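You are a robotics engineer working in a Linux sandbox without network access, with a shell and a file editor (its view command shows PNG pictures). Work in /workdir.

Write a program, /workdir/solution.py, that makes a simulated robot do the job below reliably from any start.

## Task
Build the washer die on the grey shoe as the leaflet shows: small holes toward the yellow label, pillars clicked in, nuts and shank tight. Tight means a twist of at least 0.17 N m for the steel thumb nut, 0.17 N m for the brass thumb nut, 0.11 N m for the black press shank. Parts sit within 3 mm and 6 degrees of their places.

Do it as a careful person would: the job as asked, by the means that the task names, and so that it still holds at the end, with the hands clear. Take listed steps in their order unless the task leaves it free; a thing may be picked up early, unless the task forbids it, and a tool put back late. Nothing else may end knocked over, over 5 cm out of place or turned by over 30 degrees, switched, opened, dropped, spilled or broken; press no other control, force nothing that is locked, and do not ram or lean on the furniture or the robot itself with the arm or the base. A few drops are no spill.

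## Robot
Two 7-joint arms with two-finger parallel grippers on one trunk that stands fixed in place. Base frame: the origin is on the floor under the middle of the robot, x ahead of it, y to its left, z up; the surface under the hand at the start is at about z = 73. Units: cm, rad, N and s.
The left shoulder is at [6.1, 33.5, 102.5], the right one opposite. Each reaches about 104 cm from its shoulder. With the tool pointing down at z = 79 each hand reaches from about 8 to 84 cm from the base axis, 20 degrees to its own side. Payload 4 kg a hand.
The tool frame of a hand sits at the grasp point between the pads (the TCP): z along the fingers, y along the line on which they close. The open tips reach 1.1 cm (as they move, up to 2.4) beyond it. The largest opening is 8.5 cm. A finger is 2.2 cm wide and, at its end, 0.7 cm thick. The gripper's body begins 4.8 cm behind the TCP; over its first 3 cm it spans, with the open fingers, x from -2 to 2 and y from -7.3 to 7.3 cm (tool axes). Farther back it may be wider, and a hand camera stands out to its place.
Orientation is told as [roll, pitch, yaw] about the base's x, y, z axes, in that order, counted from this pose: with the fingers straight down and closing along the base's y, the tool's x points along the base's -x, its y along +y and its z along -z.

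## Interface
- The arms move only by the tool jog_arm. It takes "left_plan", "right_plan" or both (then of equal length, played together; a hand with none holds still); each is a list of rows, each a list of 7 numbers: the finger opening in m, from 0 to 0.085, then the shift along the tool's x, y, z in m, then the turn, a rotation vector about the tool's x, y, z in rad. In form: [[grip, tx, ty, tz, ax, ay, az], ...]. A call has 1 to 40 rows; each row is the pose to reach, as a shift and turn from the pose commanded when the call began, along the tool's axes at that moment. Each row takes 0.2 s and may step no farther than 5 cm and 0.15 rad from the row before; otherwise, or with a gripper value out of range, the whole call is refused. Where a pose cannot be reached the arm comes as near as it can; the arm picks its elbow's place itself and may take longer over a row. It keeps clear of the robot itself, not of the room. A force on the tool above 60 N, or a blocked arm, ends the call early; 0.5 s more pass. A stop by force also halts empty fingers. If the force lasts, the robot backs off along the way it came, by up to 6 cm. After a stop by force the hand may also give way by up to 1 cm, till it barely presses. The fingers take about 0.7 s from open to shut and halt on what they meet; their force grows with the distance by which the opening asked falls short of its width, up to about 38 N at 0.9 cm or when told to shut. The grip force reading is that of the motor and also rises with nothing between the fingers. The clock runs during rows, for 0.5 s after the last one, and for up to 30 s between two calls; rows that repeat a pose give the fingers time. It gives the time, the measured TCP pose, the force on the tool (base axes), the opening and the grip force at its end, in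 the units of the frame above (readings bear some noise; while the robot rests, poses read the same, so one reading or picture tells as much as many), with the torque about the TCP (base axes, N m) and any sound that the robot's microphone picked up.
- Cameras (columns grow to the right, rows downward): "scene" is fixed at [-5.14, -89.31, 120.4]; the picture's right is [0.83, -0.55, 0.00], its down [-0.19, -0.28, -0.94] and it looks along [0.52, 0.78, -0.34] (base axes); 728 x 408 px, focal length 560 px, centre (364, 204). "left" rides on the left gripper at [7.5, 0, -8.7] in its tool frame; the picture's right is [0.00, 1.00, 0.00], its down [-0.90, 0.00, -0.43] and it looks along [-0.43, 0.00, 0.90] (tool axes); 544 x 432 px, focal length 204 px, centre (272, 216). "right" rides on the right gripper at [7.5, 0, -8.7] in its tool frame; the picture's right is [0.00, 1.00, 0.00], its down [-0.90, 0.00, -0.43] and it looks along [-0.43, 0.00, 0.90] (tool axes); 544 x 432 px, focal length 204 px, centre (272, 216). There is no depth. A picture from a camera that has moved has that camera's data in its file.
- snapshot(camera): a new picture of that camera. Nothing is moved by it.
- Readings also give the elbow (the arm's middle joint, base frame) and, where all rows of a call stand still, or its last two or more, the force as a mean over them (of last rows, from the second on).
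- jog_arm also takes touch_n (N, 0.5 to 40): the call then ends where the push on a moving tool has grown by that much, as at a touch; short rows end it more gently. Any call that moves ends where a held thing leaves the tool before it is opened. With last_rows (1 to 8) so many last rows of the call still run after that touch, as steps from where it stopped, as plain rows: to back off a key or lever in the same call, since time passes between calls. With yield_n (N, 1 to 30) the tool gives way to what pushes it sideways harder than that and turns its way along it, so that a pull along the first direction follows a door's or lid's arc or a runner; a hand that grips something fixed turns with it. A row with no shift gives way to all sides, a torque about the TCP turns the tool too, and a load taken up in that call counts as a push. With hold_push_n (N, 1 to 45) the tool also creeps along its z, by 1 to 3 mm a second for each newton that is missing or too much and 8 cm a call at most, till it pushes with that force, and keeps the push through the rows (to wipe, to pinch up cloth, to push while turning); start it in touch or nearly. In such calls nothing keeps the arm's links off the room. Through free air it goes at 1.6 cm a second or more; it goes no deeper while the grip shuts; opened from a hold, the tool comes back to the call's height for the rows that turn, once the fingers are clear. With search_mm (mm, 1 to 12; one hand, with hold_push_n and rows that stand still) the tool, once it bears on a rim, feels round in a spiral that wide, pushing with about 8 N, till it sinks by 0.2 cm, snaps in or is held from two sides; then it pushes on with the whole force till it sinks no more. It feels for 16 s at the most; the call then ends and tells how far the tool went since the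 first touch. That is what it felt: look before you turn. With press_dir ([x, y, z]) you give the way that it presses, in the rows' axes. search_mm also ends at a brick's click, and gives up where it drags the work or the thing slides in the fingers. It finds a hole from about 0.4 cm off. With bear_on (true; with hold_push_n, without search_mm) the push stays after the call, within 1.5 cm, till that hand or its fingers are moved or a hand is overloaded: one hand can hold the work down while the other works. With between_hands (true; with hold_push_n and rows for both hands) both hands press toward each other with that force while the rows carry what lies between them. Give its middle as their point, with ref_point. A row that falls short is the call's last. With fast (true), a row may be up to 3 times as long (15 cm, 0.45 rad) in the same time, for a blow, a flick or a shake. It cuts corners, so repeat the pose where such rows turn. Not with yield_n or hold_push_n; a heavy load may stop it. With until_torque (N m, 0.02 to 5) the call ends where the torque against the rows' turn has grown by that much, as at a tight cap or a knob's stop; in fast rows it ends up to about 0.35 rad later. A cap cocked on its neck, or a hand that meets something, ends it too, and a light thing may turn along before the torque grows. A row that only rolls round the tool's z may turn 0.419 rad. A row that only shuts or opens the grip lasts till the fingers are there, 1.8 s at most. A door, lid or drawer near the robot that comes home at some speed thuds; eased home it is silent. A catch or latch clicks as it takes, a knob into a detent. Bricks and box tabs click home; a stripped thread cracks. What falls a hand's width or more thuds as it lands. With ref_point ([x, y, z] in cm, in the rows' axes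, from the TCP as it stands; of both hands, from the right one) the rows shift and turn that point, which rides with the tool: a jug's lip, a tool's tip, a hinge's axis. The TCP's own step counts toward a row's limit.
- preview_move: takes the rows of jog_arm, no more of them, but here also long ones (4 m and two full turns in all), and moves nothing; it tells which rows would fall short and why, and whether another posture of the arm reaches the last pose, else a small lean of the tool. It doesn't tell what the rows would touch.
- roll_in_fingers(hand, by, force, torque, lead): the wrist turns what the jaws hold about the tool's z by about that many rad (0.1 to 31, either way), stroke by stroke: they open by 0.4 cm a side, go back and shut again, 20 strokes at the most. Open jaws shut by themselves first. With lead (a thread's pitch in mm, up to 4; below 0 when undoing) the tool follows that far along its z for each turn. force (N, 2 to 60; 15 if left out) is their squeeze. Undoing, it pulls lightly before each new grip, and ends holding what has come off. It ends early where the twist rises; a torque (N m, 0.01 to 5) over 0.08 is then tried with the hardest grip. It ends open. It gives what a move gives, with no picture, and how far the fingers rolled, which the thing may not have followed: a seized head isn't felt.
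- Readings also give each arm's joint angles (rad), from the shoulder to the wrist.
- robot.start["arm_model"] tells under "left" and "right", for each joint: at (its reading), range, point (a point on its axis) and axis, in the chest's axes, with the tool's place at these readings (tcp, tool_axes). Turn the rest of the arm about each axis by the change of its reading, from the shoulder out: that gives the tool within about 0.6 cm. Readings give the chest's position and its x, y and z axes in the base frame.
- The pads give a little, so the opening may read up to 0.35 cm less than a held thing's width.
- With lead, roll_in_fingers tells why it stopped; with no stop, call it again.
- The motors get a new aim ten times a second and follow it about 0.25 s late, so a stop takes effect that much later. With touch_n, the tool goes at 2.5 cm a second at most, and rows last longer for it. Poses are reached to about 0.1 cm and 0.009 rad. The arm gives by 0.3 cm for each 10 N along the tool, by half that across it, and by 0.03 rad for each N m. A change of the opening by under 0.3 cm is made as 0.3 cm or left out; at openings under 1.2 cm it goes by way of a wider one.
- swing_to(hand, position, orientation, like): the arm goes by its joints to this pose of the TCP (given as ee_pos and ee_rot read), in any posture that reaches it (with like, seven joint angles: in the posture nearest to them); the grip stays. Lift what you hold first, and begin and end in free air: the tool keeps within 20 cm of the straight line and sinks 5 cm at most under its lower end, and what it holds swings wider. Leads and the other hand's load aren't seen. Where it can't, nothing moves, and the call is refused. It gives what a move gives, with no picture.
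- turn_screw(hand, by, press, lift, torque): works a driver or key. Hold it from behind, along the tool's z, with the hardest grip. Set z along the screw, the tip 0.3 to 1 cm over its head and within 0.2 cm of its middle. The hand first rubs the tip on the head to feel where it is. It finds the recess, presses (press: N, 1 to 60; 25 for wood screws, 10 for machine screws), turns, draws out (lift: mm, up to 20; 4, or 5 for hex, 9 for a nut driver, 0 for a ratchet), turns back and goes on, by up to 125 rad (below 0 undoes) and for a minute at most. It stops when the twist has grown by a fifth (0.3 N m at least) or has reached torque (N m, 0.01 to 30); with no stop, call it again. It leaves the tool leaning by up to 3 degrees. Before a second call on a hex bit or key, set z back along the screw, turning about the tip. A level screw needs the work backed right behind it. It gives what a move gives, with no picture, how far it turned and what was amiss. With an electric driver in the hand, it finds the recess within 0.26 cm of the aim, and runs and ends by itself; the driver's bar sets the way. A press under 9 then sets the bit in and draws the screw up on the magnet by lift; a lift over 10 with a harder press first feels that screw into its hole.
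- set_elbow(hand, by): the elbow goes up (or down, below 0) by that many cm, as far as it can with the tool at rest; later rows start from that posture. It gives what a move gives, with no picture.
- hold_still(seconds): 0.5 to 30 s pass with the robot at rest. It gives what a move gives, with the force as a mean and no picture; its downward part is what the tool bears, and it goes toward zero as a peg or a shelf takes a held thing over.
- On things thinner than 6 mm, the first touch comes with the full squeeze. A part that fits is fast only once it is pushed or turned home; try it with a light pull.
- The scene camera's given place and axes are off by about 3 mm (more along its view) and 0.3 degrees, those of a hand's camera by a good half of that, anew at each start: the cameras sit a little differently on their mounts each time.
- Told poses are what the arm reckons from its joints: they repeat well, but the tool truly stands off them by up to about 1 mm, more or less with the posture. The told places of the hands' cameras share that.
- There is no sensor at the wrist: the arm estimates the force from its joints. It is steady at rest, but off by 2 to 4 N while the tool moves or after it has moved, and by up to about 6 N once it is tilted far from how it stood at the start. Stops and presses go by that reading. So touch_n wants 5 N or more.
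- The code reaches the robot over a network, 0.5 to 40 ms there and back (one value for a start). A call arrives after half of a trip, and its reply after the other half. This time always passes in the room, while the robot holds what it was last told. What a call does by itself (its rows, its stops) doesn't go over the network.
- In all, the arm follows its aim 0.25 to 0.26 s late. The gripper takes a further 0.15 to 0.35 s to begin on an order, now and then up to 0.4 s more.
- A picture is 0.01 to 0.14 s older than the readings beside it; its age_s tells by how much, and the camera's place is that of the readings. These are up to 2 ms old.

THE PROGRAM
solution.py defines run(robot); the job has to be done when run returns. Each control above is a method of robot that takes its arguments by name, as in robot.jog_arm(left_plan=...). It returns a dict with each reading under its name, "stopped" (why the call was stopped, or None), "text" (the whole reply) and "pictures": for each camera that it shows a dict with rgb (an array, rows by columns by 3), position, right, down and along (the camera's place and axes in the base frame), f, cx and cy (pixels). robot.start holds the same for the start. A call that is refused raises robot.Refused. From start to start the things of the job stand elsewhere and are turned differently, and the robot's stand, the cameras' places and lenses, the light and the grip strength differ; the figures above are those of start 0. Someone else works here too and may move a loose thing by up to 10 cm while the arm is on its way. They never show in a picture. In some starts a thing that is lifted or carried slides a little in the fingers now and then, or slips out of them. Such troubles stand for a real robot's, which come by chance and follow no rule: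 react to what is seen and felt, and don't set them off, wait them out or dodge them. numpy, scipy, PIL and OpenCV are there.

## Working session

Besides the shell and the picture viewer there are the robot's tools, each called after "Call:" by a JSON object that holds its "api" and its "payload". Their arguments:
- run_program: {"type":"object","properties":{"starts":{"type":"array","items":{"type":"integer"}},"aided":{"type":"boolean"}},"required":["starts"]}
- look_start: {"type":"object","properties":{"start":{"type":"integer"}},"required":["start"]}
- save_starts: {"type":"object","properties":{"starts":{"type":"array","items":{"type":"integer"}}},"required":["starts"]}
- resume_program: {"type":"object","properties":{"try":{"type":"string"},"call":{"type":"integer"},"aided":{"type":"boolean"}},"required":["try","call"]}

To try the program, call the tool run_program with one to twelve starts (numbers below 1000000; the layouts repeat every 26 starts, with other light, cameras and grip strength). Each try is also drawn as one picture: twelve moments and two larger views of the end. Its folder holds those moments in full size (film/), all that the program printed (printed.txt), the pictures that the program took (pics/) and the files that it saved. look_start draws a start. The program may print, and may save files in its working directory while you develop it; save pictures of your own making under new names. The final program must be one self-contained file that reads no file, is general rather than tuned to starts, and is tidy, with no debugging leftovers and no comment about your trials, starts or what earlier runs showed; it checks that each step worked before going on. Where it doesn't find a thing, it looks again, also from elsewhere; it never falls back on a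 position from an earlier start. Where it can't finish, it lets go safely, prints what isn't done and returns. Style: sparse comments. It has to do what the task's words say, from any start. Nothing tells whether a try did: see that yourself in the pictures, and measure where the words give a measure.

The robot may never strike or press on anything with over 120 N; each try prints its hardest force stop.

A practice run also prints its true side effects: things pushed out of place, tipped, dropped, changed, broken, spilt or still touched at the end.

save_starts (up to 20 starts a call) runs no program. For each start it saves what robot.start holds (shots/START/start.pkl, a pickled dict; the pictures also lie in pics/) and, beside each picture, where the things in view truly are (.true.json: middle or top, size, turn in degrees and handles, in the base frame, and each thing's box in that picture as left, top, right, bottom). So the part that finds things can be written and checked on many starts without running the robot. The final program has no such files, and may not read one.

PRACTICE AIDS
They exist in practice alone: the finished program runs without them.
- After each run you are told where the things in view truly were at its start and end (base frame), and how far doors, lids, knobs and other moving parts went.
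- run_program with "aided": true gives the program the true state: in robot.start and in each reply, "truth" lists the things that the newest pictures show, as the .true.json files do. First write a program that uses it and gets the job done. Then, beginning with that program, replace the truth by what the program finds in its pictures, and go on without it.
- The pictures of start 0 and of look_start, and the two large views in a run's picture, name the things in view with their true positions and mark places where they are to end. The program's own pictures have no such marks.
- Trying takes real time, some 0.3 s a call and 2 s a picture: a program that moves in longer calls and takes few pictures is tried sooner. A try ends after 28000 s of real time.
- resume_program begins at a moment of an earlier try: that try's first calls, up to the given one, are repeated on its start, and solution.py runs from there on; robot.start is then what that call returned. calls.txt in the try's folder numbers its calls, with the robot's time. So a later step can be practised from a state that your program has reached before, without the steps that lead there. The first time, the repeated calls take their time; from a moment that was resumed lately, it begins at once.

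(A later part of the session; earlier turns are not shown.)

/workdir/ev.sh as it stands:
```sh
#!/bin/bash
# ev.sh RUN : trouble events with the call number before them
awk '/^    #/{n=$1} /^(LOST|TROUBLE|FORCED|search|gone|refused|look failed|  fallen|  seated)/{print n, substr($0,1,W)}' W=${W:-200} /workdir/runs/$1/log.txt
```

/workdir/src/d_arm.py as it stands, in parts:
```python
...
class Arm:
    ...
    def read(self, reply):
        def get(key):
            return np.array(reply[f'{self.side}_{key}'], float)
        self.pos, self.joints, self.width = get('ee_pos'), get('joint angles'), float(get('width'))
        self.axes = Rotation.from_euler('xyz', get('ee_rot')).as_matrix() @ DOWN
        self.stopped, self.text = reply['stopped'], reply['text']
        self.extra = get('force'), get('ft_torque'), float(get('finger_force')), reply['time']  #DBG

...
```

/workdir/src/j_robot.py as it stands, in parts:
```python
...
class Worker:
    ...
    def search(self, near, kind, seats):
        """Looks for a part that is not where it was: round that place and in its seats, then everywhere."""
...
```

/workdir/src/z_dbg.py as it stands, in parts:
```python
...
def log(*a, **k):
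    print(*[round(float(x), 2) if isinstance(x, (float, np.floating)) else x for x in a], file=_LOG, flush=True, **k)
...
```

```bash
cd /workdir && cat src/l_job.py
```

```text
# ---------------------------------------------------------------- the job

def spiral(n, snug):
    """The nth shift (x, y, turn) of a search that starts dense, and stays so for a snug fit."""
    r = np.sqrt(n) * (0.022 if snug else 0.035 * (1 + (n / 25) ** 2))
    return r * vec(np.cos(2.4 * n), np.sin(2.4 * n), np.sin(1.3 * n) / 12)


def apart(a, b):
    """The most that a point of a part moves between two poses."""
    return np.linalg.norm(a.world(a.solid.points) - b.world(a.solid.points), axis=1).max()


def held_pose(part, view, axes, pads):
    """Fits a part that is held between pads: as it was taken, or slid and swung between them."""
    def rated(trial, penalty, shift, spin):
        fit(trial, [view], (), (5, 3, 2, 1.5), shift, spin, axes)
        trial.score = agreement(trial, [view]) - penalty
        return trial

    if part.kind.round:
        trials = [rated(part.moved(axes[:, 0] * x), 0.15 * bool(x), (0.3, 0.1, 0), (0, 0, 0))
                  for x in (0, 0.45, -0.45, 0.9)]
    else:
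        trials = [rated(part.copy(), 0, (0.3, 0.1, 0), (0, 0, 0.004))]
        for angle, slide in itertools.product((0, 0.08, -0.08), (0, 0.5)):
            R = turn(axes[:, 1] * angle)
            trial = Thing(part.kind, R @ part.R, pads + R @ (part.t - pads) - UP * slide)
            if apart(rated(trial, 0.04, (0.3, 0.1, 0.3), (0.002, 0.06, 0.004)), trials[0]) > 0.18:
                trials.append(trial)
    return max(trials, key=lambda t: t.score)


class Job(Planner):
    def __init__(self, robot):
        super().__init__(robot)
        self.steps = leaflet_steps()
        self.lost = []

    def miss(self, thing, why):
        self.scene.refute(thing)
        raise Lost(why, thing.kind, thing.middle)

    def locate(self, move):
        """Measures the part from over it; False if the plan has to be made anew."""
        arm, thing, scene = move.arm, move.thing, self.scene
        others, views = scene.others(thing), [arm.look()]
        seen = fit(thing.copy(), views, others, (8, 5, 3, 2, 1.5))
        seen.score = likeness(seen, views, others)
        log('  seen', seen, 'moved', seen.middle - thing.middle)  #DBG
        note('pick', arm, seen)  #DBG
        if seen.score < min(0.22, 0.45 * thing.score) or np.linalg.norm(seen.middle - thing.middle) > 0.7:
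            self.miss(thing, 'is not where it was')
        if not thing.kind.round and thing.kind is not TOP:
            twin = face_holes(seen, views, others)
            if twin is not seen:
                thing.R, thing.t = twin.R, twin.t
                return False
        move.stance = move.stance.carried(thing, seen)
        gone = [t for t in self.forget_moved(views, thing) if np.linalg.norm(t.middle - thing.middle) < 18]
        self.lost += [(t.middle, t.kind) for t in gone]
        return not gone

    def pick(self, move):
        arm, grasp, scene = move.arm, move.grasp, self.scene
        self.use(arm)
        p, R = grasp.on(move.stance)
        self.open_hand(arm, min(OPEN, grasp.width + 4))
        self.go(arm, p + UP * LOOK_RISE, R)
        if not self.locate(move):
            return False
        p, R = grasp.on(move.stance)
        top = move.thing.world(move.thing.solid.points)[:, 2].max()
        tips = p[2] + (hand_points(round(grasp.width, 1))[0] @ R[2]).min()
        arm.move(p + UP * min(LOOK_RISE, top + 0.7 - tips), R, grip=grasp.width + move.play, rest=2)
        scene.things.remove(move.thing)
        if not arm.lower(p[2], 0.4):
            arm.lift(5)
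            self.miss(move.thing, 'could not be reached')
        arm.fingers(0)
        if abs(arm.width - grasp.width) > (0.4 if move.seat else 0.55):
            arm.fingers(max(arm.width, grasp.width) + move.play)
            arm.lift(5)
            self.miss(move.thing, 'was not between the fingers')
        arm.load = copy.copy(grasp)
        arm.load.t = grasp.t + grasp.R @ ((arm.pos - p) @ R * (1, 0, 1))
        log('  gripped', arm.width, 'off', (arm.pos - p) @ R)  #DBG
        note('grip', arm, arm.look())  #DBG
        arm.lift(2.5, 0.7)
        return True

    def regard(self, arm, view, least):
        """Corrects where the load is thought to sit in the fingers; gives by how much."""
        part = arm.load.part(arm.pos, arm.axes)
        seen = held_pose(part, view, arm.axes, arm.pos + arm.axes[:, 2] * (tip_length(arm.width) - 0.5))
        moved = apart(seen, part)
        log('  held: moved', moved, (seen.middle - part.middle) @ arm.axes, 'spin', np.degrees(Rotation.from_matrix(seen.R @ part.R.T).as_rotvec() @ arm.axes), 'score', seen.score)  #DBG
        note('hold', arm, seen)  #DBG
        if moved < least or seen.score < 0.22:
            return 0.0
        arm.load.R, arm.load.t = seen.R.T @ arm.axes, seen.local(arm.pos)
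        return moved

    def let_go(self, arm, thing, width):
        arm.ease()
        arm.load = None
        self.scene.things.append(thing)
        arm.fingers(max(arm.width, width))
        tips = arm.pos[2] + (hand_points(round(arm.width, 1))[0] @ arm.axes[2]).min()
        arm.lift(max(0, thing.world(thing.solid.points)[:, 2].max() - tips) + 2, 1)

    def set_down(self, arm, target, release):
        p, R = arm.load.on(target)
        self.go(arm, p + UP * (arm.load.hover + 0.4), R)
        if not target.kind.round and self.regard(arm, arm.look(), 0.3):
            p, R = arm.load.on(target)
            arm.move(p + UP * 3, R)
        if arm.lower(p[2] + 0.5, 0.4):
            arm.lower(p[2] - 0.35, 0.1, 5)
        log('  set', target.kind.name, arm.pos - p)  #DBG
        if arm.pos[2] > p[2] + arm.load.slack + 0.5:
            self.shunned.append(vec(*target.middle[:2], TABLE))
            arm.lift(2)
            raise Trouble('the spot is not free')
        thing = target.moved(vec(*(arm.pos - p)[:2], TABLE - target.world(target.solid.points)[:, 2].min()))
        thing.score = 1
        self.let_go(arm, thing, arm.load.width + release)

    def put_aside(self, arm):
        """Stands what the arm holds on a free spot."""
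        part = arm.load.part(arm.pos, arm.axes)
        spots, relief = self.free_spots(part, [arm]), Relief(self.scene.things)
        for attitudes in (flat(15, 2 * PI), [R @ part.R for R in flat(15, 2 * PI)]):
            _, target, release = self.best_spot(arm, arm.load, part, attitudes, spots, relief)
            if target is not None:
                return self.set_down(arm, target, release)
        raise Stuck(f'there is no place for the {part.kind.name}')

    def take_aim(self, arm, seat, target):
        """Measures the load and the work in one picture; gives the load's place as seen from there."""
        p, R = arm.load.on(target)
        p = p + UP * (seat.entry + arm.load.hover)
        if not seat.kind.round:
            side = self.scene.shoe.R[:, 1]
            p += 6 * side * np.sign(side @ (arm.kin.shoulder - p))
            p += UP * self.shortfall(self.outline(arm), p, R, 1.5)
        self.go(arm, p, R)
        forced_drop(arm, seat)  #DBG
        view = arm.look()
        moved = self.regard(arm, view, 0.12 if seat.kind.round else 0)
        if seat.kind.round and moved > (0.2 if seat.torque else 0.33):
            raise Trouble(f'the {seat.kind.name} is off the middle of the fingers')
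        base = next(t for t in self.scene.things if t.kind is seat.base)
        others = self.scene.others(base) + [arm.load.part(arm.pos, arm.axes)]
        seen = fit(base.copy(), [view], others, (3, 2, 1.5, 1.5), (0.15, 0.15, 0), (0, 0, 0.003))
        log('  base: moved', seen.t - base.t, 'yaw', np.degrees(seen.yaw - base.yaw), 'agr', agreement(seen, [view], others))  #DBG
        return target.carried(base, seen) if agreement(seen, [view], others) > 0.3 else target

    def feel_in(self, arm, seat, target):
        """Lowers the load, hopping round about where it is caught; gives how high it is left, None if it won't go in."""
        def pose(shift, height):
            p, R = arm.load.on(target.spun(shift[2] * (not kind.round)))
            return p + vec(*shift[:2], height), R

        def left():
            part = arm.load.part(arm.pos, arm.axes)
            return part.t[2] - target.t[2] + (not kind.round) * 0.7 * part.solid.radius * abs(part.R[2, 0])

        kind, goal, slack = seat.kind, max(seat.catch, seat.stop(arm.load)), arm.load.slack
        centre, hops = np.zeros(3), 0
        arm.move(*pose(centre, max(left(), seat.entry + arm.load.hover)), rest=1)
        arm.lower(pose(centre, seat.entry + 0.25)[0][2], 0.3)
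        centre[2] = wrap(target.yaw - arm.load.part(arm.pos, arm.axes).yaw)
        shift, level = centre, left()
        mouth = seat.entry if level < seat.entry + 0.38 else level  # higher when the load has slid down
        for _ in range(90 if mouth == seat.entry or not seat.torque else 0):
            depth = mouth - level
            if hops > 1 and depth > 0.4 and not kind.round:
                return level
            if hops:
                lifted, shift = pose(shift, level + 0.18), centre + spiral(hops, kind in RINGS)
                arm.follow([lifted] * 2 + [pose(shift, level + h) for h in (0.18, 0.18, -0.06, -0.3, -0.3)])
            elif kind.round and depth > 0.4:
                arm.lower(pose(shift, goal - 0.2)[0][2])
            else:
                arm.move(*pose(shift, max(goal - 0.2, level - (0.7 if depth > 1.2 else 0.32))), step=0.16, rest=1)
            if not kind.round:
                self.regard(arm, arm.look(), 0.15)
            height = left()
            log('  feel', hops, 'left', height, 'xy', (arm.pos - pose(np.zeros(3), 0)[0])[:2], 'yaw', np.degrees(wrap(arm.load.part(arm.pos, arm.axes).yaw - target.yaw)))  #DBG
            if height < goal + (min(0.16, 0.09 + 0.015 * hops) if seat.torque or seat.rim else 0.2):
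                return height
            if height < level - 0.13:
                level, centre, hops = height, shift, 0
                continue
            level, hops = level if hops else height, hops + 1
            if hops > 6 and not seat.torque and level < min(goal + slack + 0.3, mouth - 0.5):
                arm.move(*pose(centre, level - 1.0), step=0.2, rest=2)
                return level
            if hops > (28 if mouth == seat.entry else 13):
                break
        arm.move(*pose(centre, level + 0.2), step=0.2)
        arm.lift(max(seat.entry + arm.load.hover - level, seat.entry + 0.8), 0.4)
        return None

    def insert(self, move):
        arm, seat = move.arm, move.seat
        for each in self.arms:
            each.clicks = 0
        seat.fell_in = False
        left = self.feel_in(arm, seat, self.take_aim(arm, seat, move.target))
        if left is None:
            for below in self.steps[max(0, [seat in step for step in self.steps].index(True) - 1)]:
                below.done = below.done and below.kind is PILLAR
            raise Trouble(f'the {seat.kind.name} did not go in')
        tight = not seat.torque or self.tighten(arm, seat)
        self.let_go(arm, seat.fill(self.scene.shoe, left), move.grasp.width + move.release)
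        if not tight:
            self.unseat(seat, 'did not come tight')

    def tighten(self, arm, seat):
        """Screws the load home; True if the twist rose to the torque after the whole thread."""
        arm.load, thread, rolled = None, 2 * PI * 10 * seat.catch / seat.pitch, 0.0
        for _ in range(9):
            rolled += arm.roll(30, lead=seat.pitch, torque=seat.torque)
            if 'rose to the torque' in arm.text:
                if rolled > 0.65 * thread:
                    return True
                rolled -= arm.roll(-rolled - 1, lead=-seat.pitch, force=40)
            elif rolled > thread + 45:
                break
        return False

    def touch_down(self, touch, width=0.0):
        """Sets the finger tips on a part; False if it is not there."""
        self.use(touch.arm)
        self.open_hand(touch.arm, width)
        self.go(touch.arm, touch.p + UP * 2, touch.R)
        return not touch.arm.lower(touch.p[2] + touch.shift[2] - 0.5, 0.2)

    def slide(self, touch):
        arm, thing = touch.arm, touch.thing
        there = self.touch_down(touch)
        if there:
            start = arm.pos
            arm.press(9)
            arm.press(9, touch.shift)
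            thing.t += (arm.pos - start) * (1, 1, 0)
        arm.lift(4)
        if not there:
            self.miss(thing, 'is not where it was')

    def push(self, seat, force, more=0.0, x=0.0):
        """Presses on a part, at x astride a plate's guide, and by more N; gives its height before and after."""
        thing, width = seat.thing, 3.2 * bool(x)
        attitudes = map(tool_axes, thing.yaw + vec(0, PI) if x else SPINS)
        touch = self.plan_touch(thing, -UP * seat.proud, attitudes, x, width)
        if touch is None:
            raise Stuck(f'the fingers cannot press on the {thing.kind.name}')
        arm, home = touch.arm, touch.p[2] - seat.proud
        self.touch_down(touch, width)
        before = arm.pos[2] - home
        arm.press(force)
        if more:
            arm.move(arm.aim - UP * arm.GIVE * more, step=0.15, rest=3)
        arm.lift(1.0, 1.0)
        arm.lower(home - 0.5, 0.2)
        after = arm.pos[2] - home
        log('  pushed', before, after)  #DBG
        arm.lift(3)
        return before, after

    def walk_home(self, seat):
        """Presses down a plate that binds on its guides, always at its higher end."""
        x = PILLAR_X if seat.kind in (HOLDER, TOP) else STUD_X
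        heights = {x: np.inf, -x: np.inf}
        for n in range(12):
            end = max(heights, key=heights.get)
            heights[end] = self.push(seat, min(45, 18 + 9 * n), x=end)[1]
            if max(heights.values()) < 0.2:
                self.scene.things = self.scene.others(seat.thing) + [seat.fill(self.scene.shoe)]
                return
        self.unseat(seat, 'sticks on its guides')

    def sits(self, thing, views):
        """Whether the pictures show the part in its place."""
        others = self.scene.others(thing)
        seen = fit(thing.copy(), views, others, (4, 3, 2, 1.5), (0.08, 0.08, 0.3), (0.05, 0.05, 0.01))
        score = max(agreement(seen, [v], others) for v in views) if views else 0
        log('  sits', thing.kind.name, seen.middle - thing.middle, 'tilt', np.degrees(seen.tilt), 'agr', score)  #DBG
        return score > 0.3 and np.linalg.norm(seen.middle - thing.middle) < 0.28 and seen.tilt < 0.1

    def secure(self, seat):
        """Presses a part home if it needs that, and checks it."""
        if seat.proud:
            self.walk_home(seat)
        thing = seat.thing
        if thing.kind is PILLAR:
            for more in (0, 8, 8):
                before, after = self.push(seat, seat.push, more)
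                if any(arm.clicks for arm in self.arms) or (after < 0.1 and before - after > 0.08):
                    break
            else:
                self.unseat(seat, 'did not click in')
        elif seat.push and self.push(seat, seat.push)[1] > 0.25:
            self.unseat(seat, 'stands proud')
        self.open_hand(self.active)
        view = self.active.look()
        note('seated', self.active, thing)  #DBG
        if not self.sits(thing, [view]) and not self.sits(thing, self.look_round(thing.middle, 3)):
            self.unseat(seat, 'is not in its place')
        seat.done = True

    def unseat(self, seat, why):
        thing, seat.thing = seat.thing, None
        self.scene.things.remove(thing)
        raise Lost(why, thing.kind, thing.middle)

    def advance(self, seats):
        """Does the next thing that these seats need."""
        scene, kind = self.scene, seats[0].kind
        parts = [t for t in scene.loose() if t.kind is kind]
        empty = [seat for seat in seats if not seat.thing]
        fallen = [(s, t) for s in empty for t in parts if not s.fell_in and s.takes(t, scene.shoe)]
        if self.active.load:
            self.put_aside(self.active)
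        elif self.lost:
            near, lost = self.lost.pop()
            self.search(near, lost, empty if lost is kind else [])
        elif fallen:
            seat, thing = fallen[0]
            seat.fell_in = True
            above = thing.world(thing.solid.points)[:, 2].max() - seat.pose(scene.shoe).world(thing.solid.points)[:, 2].max()
            scene.things = scene.others(thing) + [seat.fill(scene.shoe, above)]
        elif any(seat.thing for seat in seats):
            self.secure(next(seat for seat in seats if seat.thing))
        elif not parts:
            self.search(scene.dropped.get(kind, scene.shoe.t), kind, empty)
            if not any(t.kind is kind for t in scene.loose()):
                raise Stuck(f'the {kind.name} was not found')
        elif (move := self.next_move(seats)) is None:
            if len(scene.doubts(parts[0])) > 1:
                raise Stuck(f'there is no way to take the {kind.name}')
            self.miss(parts[0], 'seems out of reach')
        elif isinstance(move, Touch):
            log('MOVE slide', move.thing, move.arm.side, move.shift, move.cost)  #DBG
            self.slide(move)
        else:
            log('MOVE', move.thing, move.arm.side, 'seat' if move.seat else move.target, 'cost', move.cost, 'slant', move.grasp.slant, 'across', move.grasp.across, 'low', move.grasp.low, 'play', move.play)  #DBG
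            if self.pick(move):
                if move.seat:
                    self.insert(move)
                else:
                    self.set_down(move.arm, move.target, move.release)

    def build(self):
        self.survey()
        log('SCENE', *self.scene.things, sep='\n  ')  #DBG
        turns = collections.Counter()
        while todo := [seat for step in self.steps for seat in step if not seat.done]:
            checkpoint(self)  #DBG
            kind = todo[0].kind
            turns[kind] += 1
            if turns[kind] > 18 * kind.count:
                raise Stuck(f'the {kind.name} went wrong too often')
            try:
                self.advance([seat for seat in todo if seat.kind is kind])
            except Lost as lost:
                log('LOST', lost)  #DBG
                self.lost.append((lost.near, lost.kind))
            except Trouble as trouble:
                log('TROUBLE', trouble)  #DBG
                continue

    def clear_away(self):
        for arm in sorted(self.arms, key=lambda a: a is not self.active):
            for _ in range(3):
                with contextlib.suppress(Trouble, Stuck):
                    if arm.load:
                        self.put_aside(arm)
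            with contextlib.suppress(Trouble):
                if arm.load:
                    arm.lower(TABLE)
                    self.let_go(arm, arm.load.part(arm.pos, arm.axes), arm.width + 1)
            with contextlib.suppress(Trouble):
                self.park(arm)


def run(robot):
    job = Job(robot)
    try:
        job.build()
    except (Trouble, Stuck) as trouble:
        print('Stopped:', trouble)
    finally:
        job.clear_away()
    undone = [seat.kind.name for step in job.steps for seat in step if not seat.done]
    print('Not done: ' + ', '.join(undone) if undone else 'The die is built.')
```

```bash
cd /workdir && cat > r1.py <<'E'
import re,glob,sys
for d in sorted(glob.glob(f'runs/{sys.argv[1]}*')):
    L=open(d+'/log.txt').read().split('\n'); z=None; kind=''; out=[]; cur=None; left=0
    for l in L:
        if l.startswith('MOVE <'): kind=l[6:11]
        if l.startswith('  feel'): left=float(l.split()[3])
        m=re.match(r'    #(\d+) \S+ (\w) (\w+) (\{.*?\})? ?\[ *(\S+) +(\S+) +([^\] ]+) *\]',l)
        if not m: continue
        zz=float(m[7])
        if m[3]=='roll_':
            if cur is None: home=z-left; cur=[f'{kind} #{m[1]} {left:.2f}']; out.append(cur)
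            r=re.search(r'rolled: (\S+)',l); st=re.search(r'stopped: (.*)',l)
            cur.append(f'{float(r[1]):.1f}@{zz-home:.2f}'+('' if not st else 'T' if 'rose to the torque' in st[1] else ' ['+st[1][:40]+']'))
        else: cur=None
        z=zz
    print(d[-7:], ' | '.join(' '.join(c[:6]) for c in out))
E
python3 r1.py 020
```

```text
start25 steel #254 0.77 13.6@0.49 15.7@0.08 8.3@-0.15T | steel #279 0.77 16.1@0.48 15.7@0.30 5.6@0.20T | brass #678 0.75 15.9@0.58 15.7@0.30 5.6@0.17T | brass #722 0.71 15.4@0.44 15.9@0.10 6.5@-0.02T | press #788 0.55 14.0@0.11 5.2@-0.04T
start26 steel #323 0.80 16.1@0.45 15.7@0.17 5.6@0.14T | steel #386 0.76 17.5@0.38 15.7@0.19 4.7@0.20T | brass #737 0.73 16.1@0.37 15.7@0.08 6.3@0.00T | brass #780 0.74 16.4@0.43 15.7@0.22 5.6@0.16T | press #847 0.55 16.4@0.02 2.1@-0.06T
start28 steel #282 0.75 15.0@0.33 15.7@0.08 6.5@-0.01T | steel #327 0.83 15.0@0.49 15.7@0.21 7.4@0.09T | brass #705 0.76 15.0@0.50 15.7@0.17 6.9@-0.07T | brass #745 0.77 15.0@0.44 15.7@0.06 7.0@0.03T | press #791 0.47 15.0@0.02 3.4@-0.06T
start33 steel #332 0.80 15.2@0.70 15.7@0.49 8.7@0.39T | steel #354 0.75 14.8@0.55 15.7@0.36 7.0@0.31T | brass #837 0.76 2.6@0.81 [the grip shut on nothing] 0.0@0.81 [the jaws are shut, and hold nothing] 0.0@0.81 [the jaws are shut, and hold nothing] 0.0@0.81 [the jaws are shut, and hold nothing] 0.0@0.81 [the jaws are shut, and hold nothing] | brass #897 0.75 15.2@0.51 15.7@0.32 6.8@0.09T | brass #942 0.75 14.8@0.46 15.7@0.17 7.4@0.03T | press #987 0.46 14.8@0.07 3.8@-0.02T
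start34 steel #297 0.72 14.5@0.38 15.9@0.06 7.0@-0.07T | steel #338 0.78 15.0@0.41 15.7@0.11 7.0@-0.09T | brass #765 0.76 15.9@0.51 15.7@0.18 5.6@0.13T | brass #790 0.77 14.8@0.47 15.7@0.08 7.0@-0.04T | press #834 0.43 14.7@0.00 4.0@-0.13T
start39 steel #604 0.80 13.8@0.52 15.7@0.26 7.9@0.12T | steel #627 0.76 16.9@0.46 15.7@0.14 4.7@0.04T | brass #1265 0.74 15.7@0.42 15.7@0.11 6.3@-0.05T | brass #1288 0.73 15.2@0.51 15.7@0.22 7.0@0.22T | press #1333 0.45 16.9@0.07 1.6@0.04T
start41 steel #252 0.76 15.9@0.47 15.7@0.15 5.6@0.10T | steel #275 0.78 15.9@0.49 15.5@0.24 5.6@0.22T | brass #833 0.74 15.9@0.57 15.5@0.23 6.5@0.19T | brass #877 0.74 15.9@0.41 15.5@0.17 6.3@0.07T | press #941 0.44 15.0@0.04 3.4@-0.03T
start44 steel #291 0.80 15.0@0.74 15.7@0.70 6.3@0.96 [the grip shut on nothing] 0.0@0.96 [the jaws are shut, and hold nothing] 0.0@0.96 [the jaws are shut, and hold nothing] | steel #328 0.76 15.0@0.68 15.7@0.55 7.9@0.55T
start45 steel #458 0.74 15.2@0.44 15.7@0.13 7.0@0.10T | steel #504 0.78 14.7@0.52 15.7@0.27 7.4@0.16T | brass #975 0.77 15.2@0.58 15.7@0.34 6.9@0.11T | brass #1020 0.73 14.7@0.52 15.7@0.20 7.4@0.15T | press #1067 0.46 14.7@0.04 3.8@-0.01T
start46 steel #296 0.73 15.5@0.39 15.5@0.13 6.5@-0.05T | steel #323 0.78 13.8@0.44 15.9@0.12 8.3@-0.09T | brass #728 0.73 17.5@0.39 15.7@0.19 4.3@0.08T | brass #772 0.72 15.4@0.42 15.7@0.12 6.5@0.04T | press #839 0.43 15.2@0.00 3.2@-0.05T
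start48 steel #287 0.74 15.9@0.52 15.7@0.31 5.6@0.18T | steel #332 0.75 15.9@0.52 15.7@0.35 5.9@0.33T | brass #803 0.80 15.5@0.61 15.7@0.35 6.5@0.34T | brass #828 0.77 14.0@0.50 15.9@0.21 7.9@0.04T | press #878 0.42 15.9@0.13 2.4@0.05T
start50 steel #369 0.78 14.7@0.60 15.7@0.37 7.1@0.25T | steel #414 0.77 14.7@0.58 15.5@0.46 7.8@0.33T | brass #908 0.75 14.7@0.54 15.5@0.41 7.4@0.19T | brass #953 0.78 14.5@0.49 15.7@0.29 7.4@0.15T | press #1001 0.47 14.7@0.04 4.1@-0.00T
```

```bash
cd /workdir && for s in 25 26 28 33 34 39 41 45 46 48 50; do echo "== $s"; W=130 bash ev.sh 020_start$s; done
```

```text
== 25
== 26
#224 TROUBLE the small die ring did not go in
#340 LOST the steel thumb nut could not be reached
#353   fallen [<steel thumb nut [ 54.8  -13.09  74.04] tilt 17 yaw 0.1 s 0.58>, <steel thumb nut [ 54.78 -13.08  74.02] tilt 15 yaw -3.
#353   seated? [<steel thumb nut [57.22 -5.01 78.8 ] tilt 0 yaw -90.0 s -0.03>]
#353 search 15 [<steel thumb nut [ 54.8  -13.09  74.04] tilt 17 yaw 0.1 s 0.58>] missing []
== 28
#199 LOST the small die ring was not between the fingers
#206 search 15 [<small die ring [ 57.55 -14.44  74.5 ] tilt 0 yaw 0.0 s 0.80>] missing []
== 33
#276 LOST the stripper plate slipped out
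#284 search 15 [<stripper plate [48.61 44.42 73.5 ] tilt 0 yaw 84.0 s 0.81>] missing []
#373 LOST the guide pillar slipped out
#388   fallen [<guide pillar [ 71.58 -18.41  74.78] tilt 92 yaw -92.6 s 0.20>, <guide pillar [ 71.6  -18.    74.77] tilt 92 yaw -91.7 s
#388   seated? [<guide pillar [62.21  0.99 78.8 ] tilt 0 yaw -90.1 s -0.06>, <guide pillar [62.24 17.01 78.81] tilt 0 yaw -90.1 s 0.00>
#388 search 15 [<guide pillar [61.32 -5.55 73.8 ] tilt 90 yaw 2.5 s 0.33>] missing []
#473 LOST the guide pillar is not where it was
#486 search 15 [<guide pillar [45.18  2.37 78.  ] tilt 0 yaw -0.0 s 0.68>] missing []
#847 LOST the brass thumb nut did not come tight
#858   fallen [<brass thumb nut [60.03  6.16 84.12] tilt 88 yaw 118.2 s 0.55>, <brass thumb nut [60.03  6.16 84.12] tilt 88 yaw 100.9 s
#858   seated? [<brass thumb nut [62.24  5.   84.43] tilt 0 yaw -90.1 s -0.08>, <brass thumb nut [62.25 13.01 84.55] tilt 0 yaw -90.1 s
#858 search 15 [<brass thumb nut [60.03  6.16 84.12] tilt 88 yaw 118.2 s 0.55>] missing []
== 34
#671 LOST the spacer plate slipped out
#682 search 15 [<spacer plate [47.86  2.4  73.4 ] tilt 0 yaw -8.5 s 0.77>] missing []
== 39
#222 LOST the large die ring stands proud
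#235   fallen [<large die ring [58.14  9.04 76.32] tilt 32 yaw -83.8 s 0.47>, <large die ring [58.14  9.05 76.32] tilt 31 yaw -91.8 s 0
#235   seated? [<large die ring [58.11  9.03 75.99] tilt 0 yaw -89.9 s 0.24>]
#235 search 15 [<large die ring [58.14  9.04 76.32] tilt 32 yaw -83.8 s 0.47>] missing []
#341 LOST the large die ring stands proud
#354   fallen [<large die ring [58.14  9.05 76.29] tilt 30 yaw -0.9 s 0.47>, <large die ring [58.14  9.04 76.29] tilt 30 yaw 0.2 s 0.46
#354   seated? [<large die ring [58.12  9.03 75.97] tilt 0 yaw -89.9 s 0.19>]
#354 search 15 [<large die ring [58.14  9.05 76.29] tilt 30 yaw -0.9 s 0.47>] missing []
#444 LOST the large die ring stands proud
#457   fallen [<large die ring [57.98  8.91 76.61] tilt 17 yaw -82.8 s 0.48>, <large die ring [57.98  8.93 76.67] tilt 20 yaw -83.6 s 0
#457   seated? [<large die ring [58.08  9.   75.85] tilt 0 yaw -89.9 s 0.16>]
#457 search 15 [<large die ring [57.98  8.91 76.61] tilt 17 yaw -82.8 s 0.48>] missing []
#957 LOST the small punch is not in its place
#968   fallen [<small punch [56.4  -1.69 78.02] tilt 8 yaw -0.0 s 0.21>, <small punch [56.59 -1.55 81.3 ] tilt 166 yaw -179.9 s 0.16>, 
#968   seated? [<small punch [55.84  9.01 79.69] tilt 0 yaw -89.9 s 0.45>]
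#968 search 15 [] missing []
#1004 LOST the spacer plate slipped out
#1016   fallen [<spacer plate [49.91 10.92 75.63] tilt 25 yaw -172.4 s 0.70>, <spacer plate [49.79 10.89 75.64] tilt 21 yaw -171.4 s 0.4
#1016   seated? [<spacer plate [57.31  9.   81.27] tilt 0 yaw -89.9 s -0.08>]
#1016 search 15 [<spacer plate [49.91 10.92 75.63] tilt 25 yaw -172.4 s 0.70>] missing []
#1078 LOST the top plate was not between the fingers
#1086 search 15 [<top plate [68.39 39.71 73.6 ] tilt 0 yaw -103.9 s 0.88>] missing []
#1146 LOST the top plate is not in its place
#1156   fallen [<top plate [57.29  9.01 82.93] tilt 4 yaw -90.6 s 0.57>, <top plate [57.25  9.01 82.85] tilt 5 yaw -90.3 s 0.57>, <top p
#1156   seated? [<top plate [57.27  9.   82.34] tilt 0 yaw -89.9 s 0.38>]
#1156 search 15 [<top plate [57.29  9.01 82.93] tilt 4 yaw -90.6 s 0.57>] missing []
#1181 LOST the top plate is not in its place
#1193   fallen [<top plate [57.29  9.01 82.85] tilt 5 yaw -90.2 s 0.61>, <top plate [57.29  9.01 82.85] tilt 5 yaw -90.2 s 0.61>, <top p
#1193   seated? [<top plate [57.27  8.98 82.38] tilt 0 yaw -89.9 s 0.40>]
#1193 search 15 [<top plate [57.29  9.01 82.85] tilt 5 yaw -90.2 s 0.61>] missing []
#1204 LOST the top plate slipped out
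#1217 search 15 [<top plate [38.13  9.43 73.6 ] tilt 0 yaw 36.1 s 0.88>] missing []
== 41
#392 gone [<small punch [83.11 -5.63 75.44] tilt 0 yaw 0.0 s 0.59>]
#427 LOST the guide bush slipped out
#434 search 15 [<guide bush [55.57 -4.97 75.23] tilt 96 yaw -89.6 s 0.59>] missing ['small punch']
#596 LOST the large punch slipped out
#604 search 15 [<large punch [ 54.38 -21.08  74.98] tilt 86 yaw -62.5 s 0.58>] missing ['small punch']
#660   fallen [<small punch [83.18 -5.59 75.42] tilt 4 yaw -0.1 s 0.52>, <small punch [83.17 -5.6  75.42] tilt 4 yaw -0.2 s 0.51>, <sma
#660   seated? [<small punch [55.82 14.04 79.33] tilt 0 yaw -90.0 s -0.08>]
#660 search 15 [<small punch [83.18 -5.59 75.42] tilt 4 yaw -0.1 s 0.52>] missing []
#672 LOST the small punch was not between the fingers
#683   fallen [<small punch [83.25 -5.48 75.37] tilt 5 yaw 0.1 s 0.57>, <small punch [83.24 -5.49 75.36] tilt 4 yaw -0.1 s 0.57>, <smal
#683   seated? [<small punch [55.82 14.04 79.33] tilt 0 yaw -90.0 s -0.08>]
#683 search 15 [<small punch [83.25 -5.48 75.37] tilt 5 yaw 0.1 s 0.57>] missing []
== 45
#233 LOST the large die ring stands proud
#246   fallen [<large die ring [68.12 13.86 76.37] tilt 31 yaw -85.2 s 0.48>, <large die ring [68.13 13.86 76.36] tilt 31 yaw 0.0 s 0.4
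#246   seated? [<large die ring [68.14 13.94 75.85] tilt 0 yaw -90.1 s 0.16>]
#246 search 15 [<large die ring [68.12 13.86 76.37] tilt 31 yaw -85.2 s 0.48>] missing []
#356 TROUBLE the small die ring did not go in
#522 refused it found no way there; nothing moved
#524 refused it found no way there; nothing moved
== 46
#185 LOST the small die ring was not between the fingers
#201 search 15 [<small die ring [67.89 -9.19 73.8 ] tilt 90 yaw 25.6 s 0.76>] missing []
#370 refused it found no way there; nothing moved
== 48
#428 TROUBLE the guide pillar did not go in
#748 LOST the top plate is not where it was
#755 search 15 [<top plate [67.73 36.38 73.6 ] tilt 0 yaw -72.9 s 0.77>] missing []
== 50
#212 TROUBLE the large die ring did not go in
#761 LOST the spacer plate is not where it was
#773 search 15 [<spacer plate [76.72 18.93 73.4 ] tilt 0 yaw -91.3 s 0.74>] missing []
#778 LOST the spacer plate is not where it was
#791 search 15 [<spacer plate [76.42 18.96 73.4 ] tilt 0 yaw -91.7 s 0.75>] missing []
#796 LOST the spacer plate is not where it was
#809 search 15 [<spacer plate [76.09 18.96 73.4 ] tilt 0 yaw -92.0 s 0.75>] missing []
```

```bash
cd /workdir && cat src/k_plan.py
```

```text
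# ---------------------------------------------------------------- planning

@dataclasses.dataclass(eq=False)
class Seat:
    """A part's place in the shoe's frame, and how the part gets there."""

    kind: Kind
    x: float
    y: float
    z: float
    entry: float  # how far over its place the part first meets the work
    base: Kind = SHOE  # what it is lined up with
    rim: float = 0.0  # a surface that the fingers must stay above
    catch: float = 0.0  # how far over its place a thread or a snap holds it up
    push: float = 0.0
    torque: float = 0.0
    pitch: float = 1.25
    thing: Thing = None
    proud: float = 0.0
    done: bool = False
    fell_in: bool = False

    def pose(self, shoe, above=0.0):
        return Thing(self.kind, shoe.R, shoe.world(vec(self.x, self.y, self.z + above)))

    def cocked(self, shoe):
        """Poses of a part that is caught askew on its way in."""
        if not self.kind.round:
            return [self.pose(shoe, above).tilted(shoe.R[:, 1] * angle)
                    for above in np.arange(0.6, self.entry + 0.5, 0.6) for angle in (-0.06, 0, 0.06)]
        axes = [R[0] for R in flat(30, 2 * PI)]
        if self.kind in RINGS:
            return [self.pose(shoe, 0.6).tilted(angle * axis) for axis in axes for angle in (0.55, PI / 2)]
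        foot = self.pose(shoe, self.entry - 0.3).t
        return [Thing(self.kind, turn(angle * axis), foot) for axis in axes for angle in (0.12, 0.24, 0.36)]

    def fill(self, shoe, above=0.0):
        """Takes the part as being here; a plate may have stuck that far above."""
        self.proud = above if above > 0.25 and not self.kind.round else 0.0
        self.thing = self.pose(shoe, self.proud)
        self.thing.fitted = True
        return self.thing

    def takes(self, thing, shoe):
        """Whether a part lies in this seat, or so that a push will put it there."""
        place = self.pose(shoe)
        off, R = place.local(thing.middle) - thing.solid.middle, place.R.T @ thing.R
        upright = (abs(R[2, 2]) if self.kind.two_ended else R[2, 2]) > 0.99
        in_line = self.kind.round or (abs(R[0, 0]) if self.kind is TOP else R[0, 0]) > 0.99
        low = -0.3 < off[2] < (0.8 if self.push else 0.3 if self.kind.round else self.entry - 0.4)
        return thing.kind is self.kind and not self.torque and upright and in_line and low and np.hypot(*off[:2]) < 0.25

    def stop(self, grasp):
        """How far over its place the part has to be let go."""
        return max(0.0, self.rim + 0.12 - self.z - grasp.low)


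def leaflet_steps():
    def both(kind, x, *args, **options):
        return [Seat(kind, side * x, 0, *args, **options) for side in (1, -1)]

    return [[Seat(DIE, 0, 0, 2.2, 3.1)],
            [Seat(LARGE_RING, 0, LARGE_Y, 2.2, 1.2, DIE, rim=3.4, push=12)],
            [Seat(SMALL_RING, 0, SMALL_Y, 2.2, 1.2, DIE, rim=3.4, push=12)],
            [Seat(STRIPPER, 0, 0, 3.4, 1.9)],
            both(STEEL_NUT, STUD_X, 4.4, 1.0, catch=0.75, torque=0.24),
            both(PILLAR, PILLAR_X, 0.6, 1.6, catch=0.13, push=45),
            both(SPRING, PILLAR_X, 2.2, 8.4),
            both(BUSH, PILLAR_X, 6.2, 4.4),
            [Seat(HOLDER, 0, 0, 6.8, 3.35)],
            [Seat(LARGE_PUNCH, 0, LARGE_Y, 3.9, 4.1, HOLDER, rim=8.0)],
            [Seat(SMALL_PUNCH, 0, SMALL_Y, 3.9, 4.1, HOLDER, rim=8.0)],
            [Seat(SPACER, 0, 0, 8.0, 3.0, HOLDER)],
            [Seat(TOP, 0, 0, 8.8, 2.2, HOLDER)],
            both(BRASS_NUT, STUD_X, 10.0, 1.0, TOP, catch=0.75, torque=0.24),
            [Seat(SHANK, 0, 0, 9.08, 0.92, TOP, catch=0.47, torque=0.16, pitch=1.5)]]


@dataclasses.dataclass
class Move:
    cost: float
    arm: Arm
    grasp: Grasp
    thing: Thing
    stance: Thing
    play: float
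    target: Thing
    release: float
    seat: Seat = None


@dataclasses.dataclass
class Touch:
    """How the finger tips bear on a part, and how far they draw it along."""

    cost: float
    arm: Arm
    thing: Thing
    p: np.ndarray
    R: np.ndarray
    shift: np.ndarray


LOOK_RISE = 6.5
PICK_PLAY = (1.8, 1.1, 0.6)
RELEASE_PLAY = (0.9, 0.5)


class Planner(Worker):
    """Chooses which arm takes which part, how, and where to."""

    def __init__(self, robot):
        super().__init__(robot)
        self.shunned = []

    def plan_fitting(self, thing, seat):
        """The best way to take a part straight to its seat; None if there is none."""
        relief, best = Relief(self.scene.others(thing)), None
        sources, targets = stances(thing), stances(seat.pose(self.scene.shoe))
        for grasp in grasps(thing.kind):
            stop = seat.stop(grasp)
            if best and grasp.cost > best.cost - 0.3:
                break
            if abs(grasp.slant) > thing.kind.slant or stop > min(1.4, seat.entry - 0.35):
                continue
            if seat.torque and (grasp.across or grasp.low < 0.3):
                continue
            above = [t.moved(UP * stop) for t in targets]
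            for arm in self.arms:
                rise = seat.entry + grasp.hover - stop
                there, target, release = best_stance(arm, grasp, above, relief, rise, RELEASE_PLAY)
                if target is not None:
                    target = target.moved(-UP * stop)
                    here, stance, play = best_stance(arm, grasp, sources, relief, LOOK_RISE, PICK_PLAY)
                    cost = grasp.cost + here + there + 0.2 * (arm is not self.active)
                    if stance is not None and (best is None or cost < best.cost):
                        best = Move(cost, arm, grasp, thing, stance, play, target, release, seat)
        return best

    def free_spots(self, thing, takers):
        """Roomy places on the table that these arms reach from straight above, the handiest first."""
        grid = np.stack(np.meshgrid(np.arange(34, 64, 2.0), np.arange(-40, 41, 2.0), [TABLE]), -1).reshape(-1, 3)
        space = np.min([np.minimum.reduce([t.distance(grid + UP * h, False) for h in (0.5, 2.5)])
                        for t in self.scene.others(thing)], axis=0) - (0 if thing.kind.round else thing.solid.radius - 3)
        reach = np.min([np.linalg.norm((grid - arm.kin.shoulder)[:, :2], axis=1) for arm in takers], axis=0)
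        cost = 3 * np.maximum(0, 9 - space) + 0.1 * np.linalg.norm(grid - thing.middle, axis=1)
        cost += 0.1 * np.linalg.norm(grid - self.scene.shoe.t, axis=1) + np.maximum(0, reach - 60)
        good = (space > 3.5) & (reach < 66)
        spots = []
        for spot in grid[good][np.argsort(cost[good])]:
            if all(np.linalg.norm(spot - s) > 7 for s in spots + self.shunned):
                spots.append(spot)
        return spots[:5]

    def plan_setting(self, thing, takers):
        """The best way to stand a part on a free spot, or else to lay it there."""
        relief, kind = Relief(self.scene.others(thing)), thing.kind
        spots = self.free_spots(thing, takers)
        ways = [(thing, flat(15, 2 * PI))]
        if kind.round and thing.tilt > 1:
            ways.append((thing, [R @ rot_y(PI / 2) @ rot_z(a) for R in flat(30, 2 * PI) if R[0, 0] < -0.4
                                 for a in (0, PI)]))
        elif not thing.level:
            ways += [(thing.righted(share), ways[0][1]) for share in (0.35, 0.7, 1)]
        ways += [(thing.moved(UP * shallower), ways[0][1]) for shallower in (0.2, 0.45)]
        for source, attitudes in ways:
            best, sources = None, stances(source)
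            for grasp, arm in itertools.product(grasps(kind), self.arms):
                if best and grasp.cost > best.cost - 1.0:
                    break
                here, stance, play = best_stance(arm, grasp, sources, relief, LOOK_RISE, PICK_PLAY)
                if stance is not None:
                    there, target, release = self.best_spot(arm, grasp, thing, attitudes, spots, relief)
                    cost = grasp.cost + here + there
                    if target is not None and (best is None or cost < best.cost):
                        best = Move(cost, arm, grasp, thing, stance, play, target, release)
            if best:
                return best
        return None

    def best_spot(self, arm, grasp, thing, attitudes, spots, relief):
        """Where and how a part is best let go; a squat one may be, a little above the table."""
        kind = thing.kind
        above = np.clip(0.15 - grasp.low, 0, 0.55) if kind.squat and attitudes[0][2, 2] > 0.999 else 0
        for n, spot in enumerate(spots):
            poses = [Thing(kind, R, spot + UP * (above - (kind.solid.points @ R[2]).min())) for R in attitudes]
            poses = poses if kind.round else [t for t in poses if not clash(t, self.scene.others(thing))]
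            cost, target, release = best_stance(arm, grasp, poses, relief, 4, RELEASE_PLAY)
            if target is not None:
                return cost + 0.3 * n + 3 * above, target, release
        return np.inf, None, 0

    def plan_touch(self, thing, shift, attitudes, x=0.0, width=0.0):
        """The best way to bear on a part's top, x from its middle, while it moves by shift; None if there is none."""
        nearest = min(self.arms, key=lambda a: np.linalg.norm(a.kin.shoulder - thing.t))
        way = [(share * shift, Relief(self.scene.others(thing) + [thing.moved(share * shift)])) for share in (0, 0.5, 1)]
        options = []
        for R in attitudes:
            tip = vec(-1.1 * np.sign(R[2, 0].round(2)), 0, tip_length(width))
            p = thing.world(vec(x, 0, thing.kind.height)) - R @ tip
            if all(room(p + by + UP * 0.3, R, (width,), relief) for by, relief in way):
                for arm in self.arms:
                    cost = sum(arm.kin.posture(q, R, arm.joints)[1] for q in (p + UP * 2, p + shift))
                    options.append(Touch(cost + 3 * (arm is not nearest) + 5 * abs(R[2, 0]), arm, thing, p, R, shift))
        return min((o for o in options if o.cost < np.inf), key=lambda o: o.cost, default=None)

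    def plan_sliding(self, thing):
        """The shortest free slide of a plate to where the fingers can take it."""
        relief, outline = Relief(self.scene.others(thing)), thing.world(thing.solid.points)
        attitudes = [tool_axes(yaw, lean) for lean in (0, 0.35, 0.7) for yaw in SPINS[::2]]
        for distance in (2.5, 4.5, 7, 11):
            options = []
            for shift in (distance * R[0] for R in flat(30, 2 * PI)):
                swept = np.vstack([outline + share * shift for share in np.linspace(0.1, 1, 8)])
                if (relief.at(swept) < swept[:, 2] + 0.2).all() and swept[:, 0].min() > 32:
                    options += [(best_stance(arm, grasp, stances(thing.moved(shift)), relief, LOOK_RISE,
                                             PICK_PLAY[:2])[0] + grasp.cost, shift)
                                for arm in self.arms for grasp in grasps(thing.kind)[:8]]
            for cost, shift in sorted(options, key=lambda o: o[0])[:8]:
                if cost < np.inf and (touch := self.plan_touch(thing, shift, attitudes)):
                    return touch
        return None

    def in_the_way(self, thing, seat):
        """A loose part that lies on this one or on its seat."""
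        seated = seat.pose(self.scene.shoe)
        for other in self.scene.loose():
            p = other.world(other.solid.points)
            for below in (thing, seated) if other is not thing else ():
                flat_p = np.c_[p[:, :2], np.full(len(p), below.middle[2])]
                over = below.distance(flat_p, False) < (0.3 if below is seated else -0.1)
                if over.any() and (p[over, 2].min() > below.middle[2] if below is thing else p[:, 2].max() > seated.t[2]):
                    return other
        return None

    def next_move(self, seats):
        """Fits a part if that can be done in one go, else moves it, or what hinders it, to a free spot."""
        things = [t for t in self.scene.loose() if t.kind is seats[0].kind]
        blocker = self.in_the_way(things[0], seats[0])
        if blocker is None or len(things) > 1:
            direct = [self.plan_fitting(t, s) for t in things for s in seats
                      if t.level and self.in_the_way(t, s) is None]
            if any(direct):
                return min(filter(None, direct), key=lambda m: m.cost)
        if blocker:
            return self.plan_setting(blocker, self.arms) or self.plan_freeing(blocker, seats[0])
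        over = seats[0].pose(self.scene.shoe).t + UP * (seats[0].entry + seats[0].kind.hold + 5)
        takers = [arm for arm in self.arms if arm.kin.reaches(over, DOWN)] or self.arms
        moves = [self.plan_setting(t, takers) for t in things]
        if any(moves):
            return min(filter(None, moves), key=lambda m: m.cost)
        return self.plan_freeing(things[0], seats[0])

    def plan_freeing(self, thing, seat):
        """Makes room for the fingers by sliding a plate, or by taking a neighbour away."""
        if not thing.kind.round and (touch := self.plan_sliding(thing)):
            return touch
        near = sorted(self.scene.loose(), key=lambda t: t.distance(thing.middle, False))
        near = [t for t in near if t is not thing and t.score < 1 and t.distance(thing.middle, False) < 12]
        return next(filter(None, (self.plan_setting(t, self.arms) for t in near[:3]
                                  if not self.in_the_way(t, seat))), None)
```

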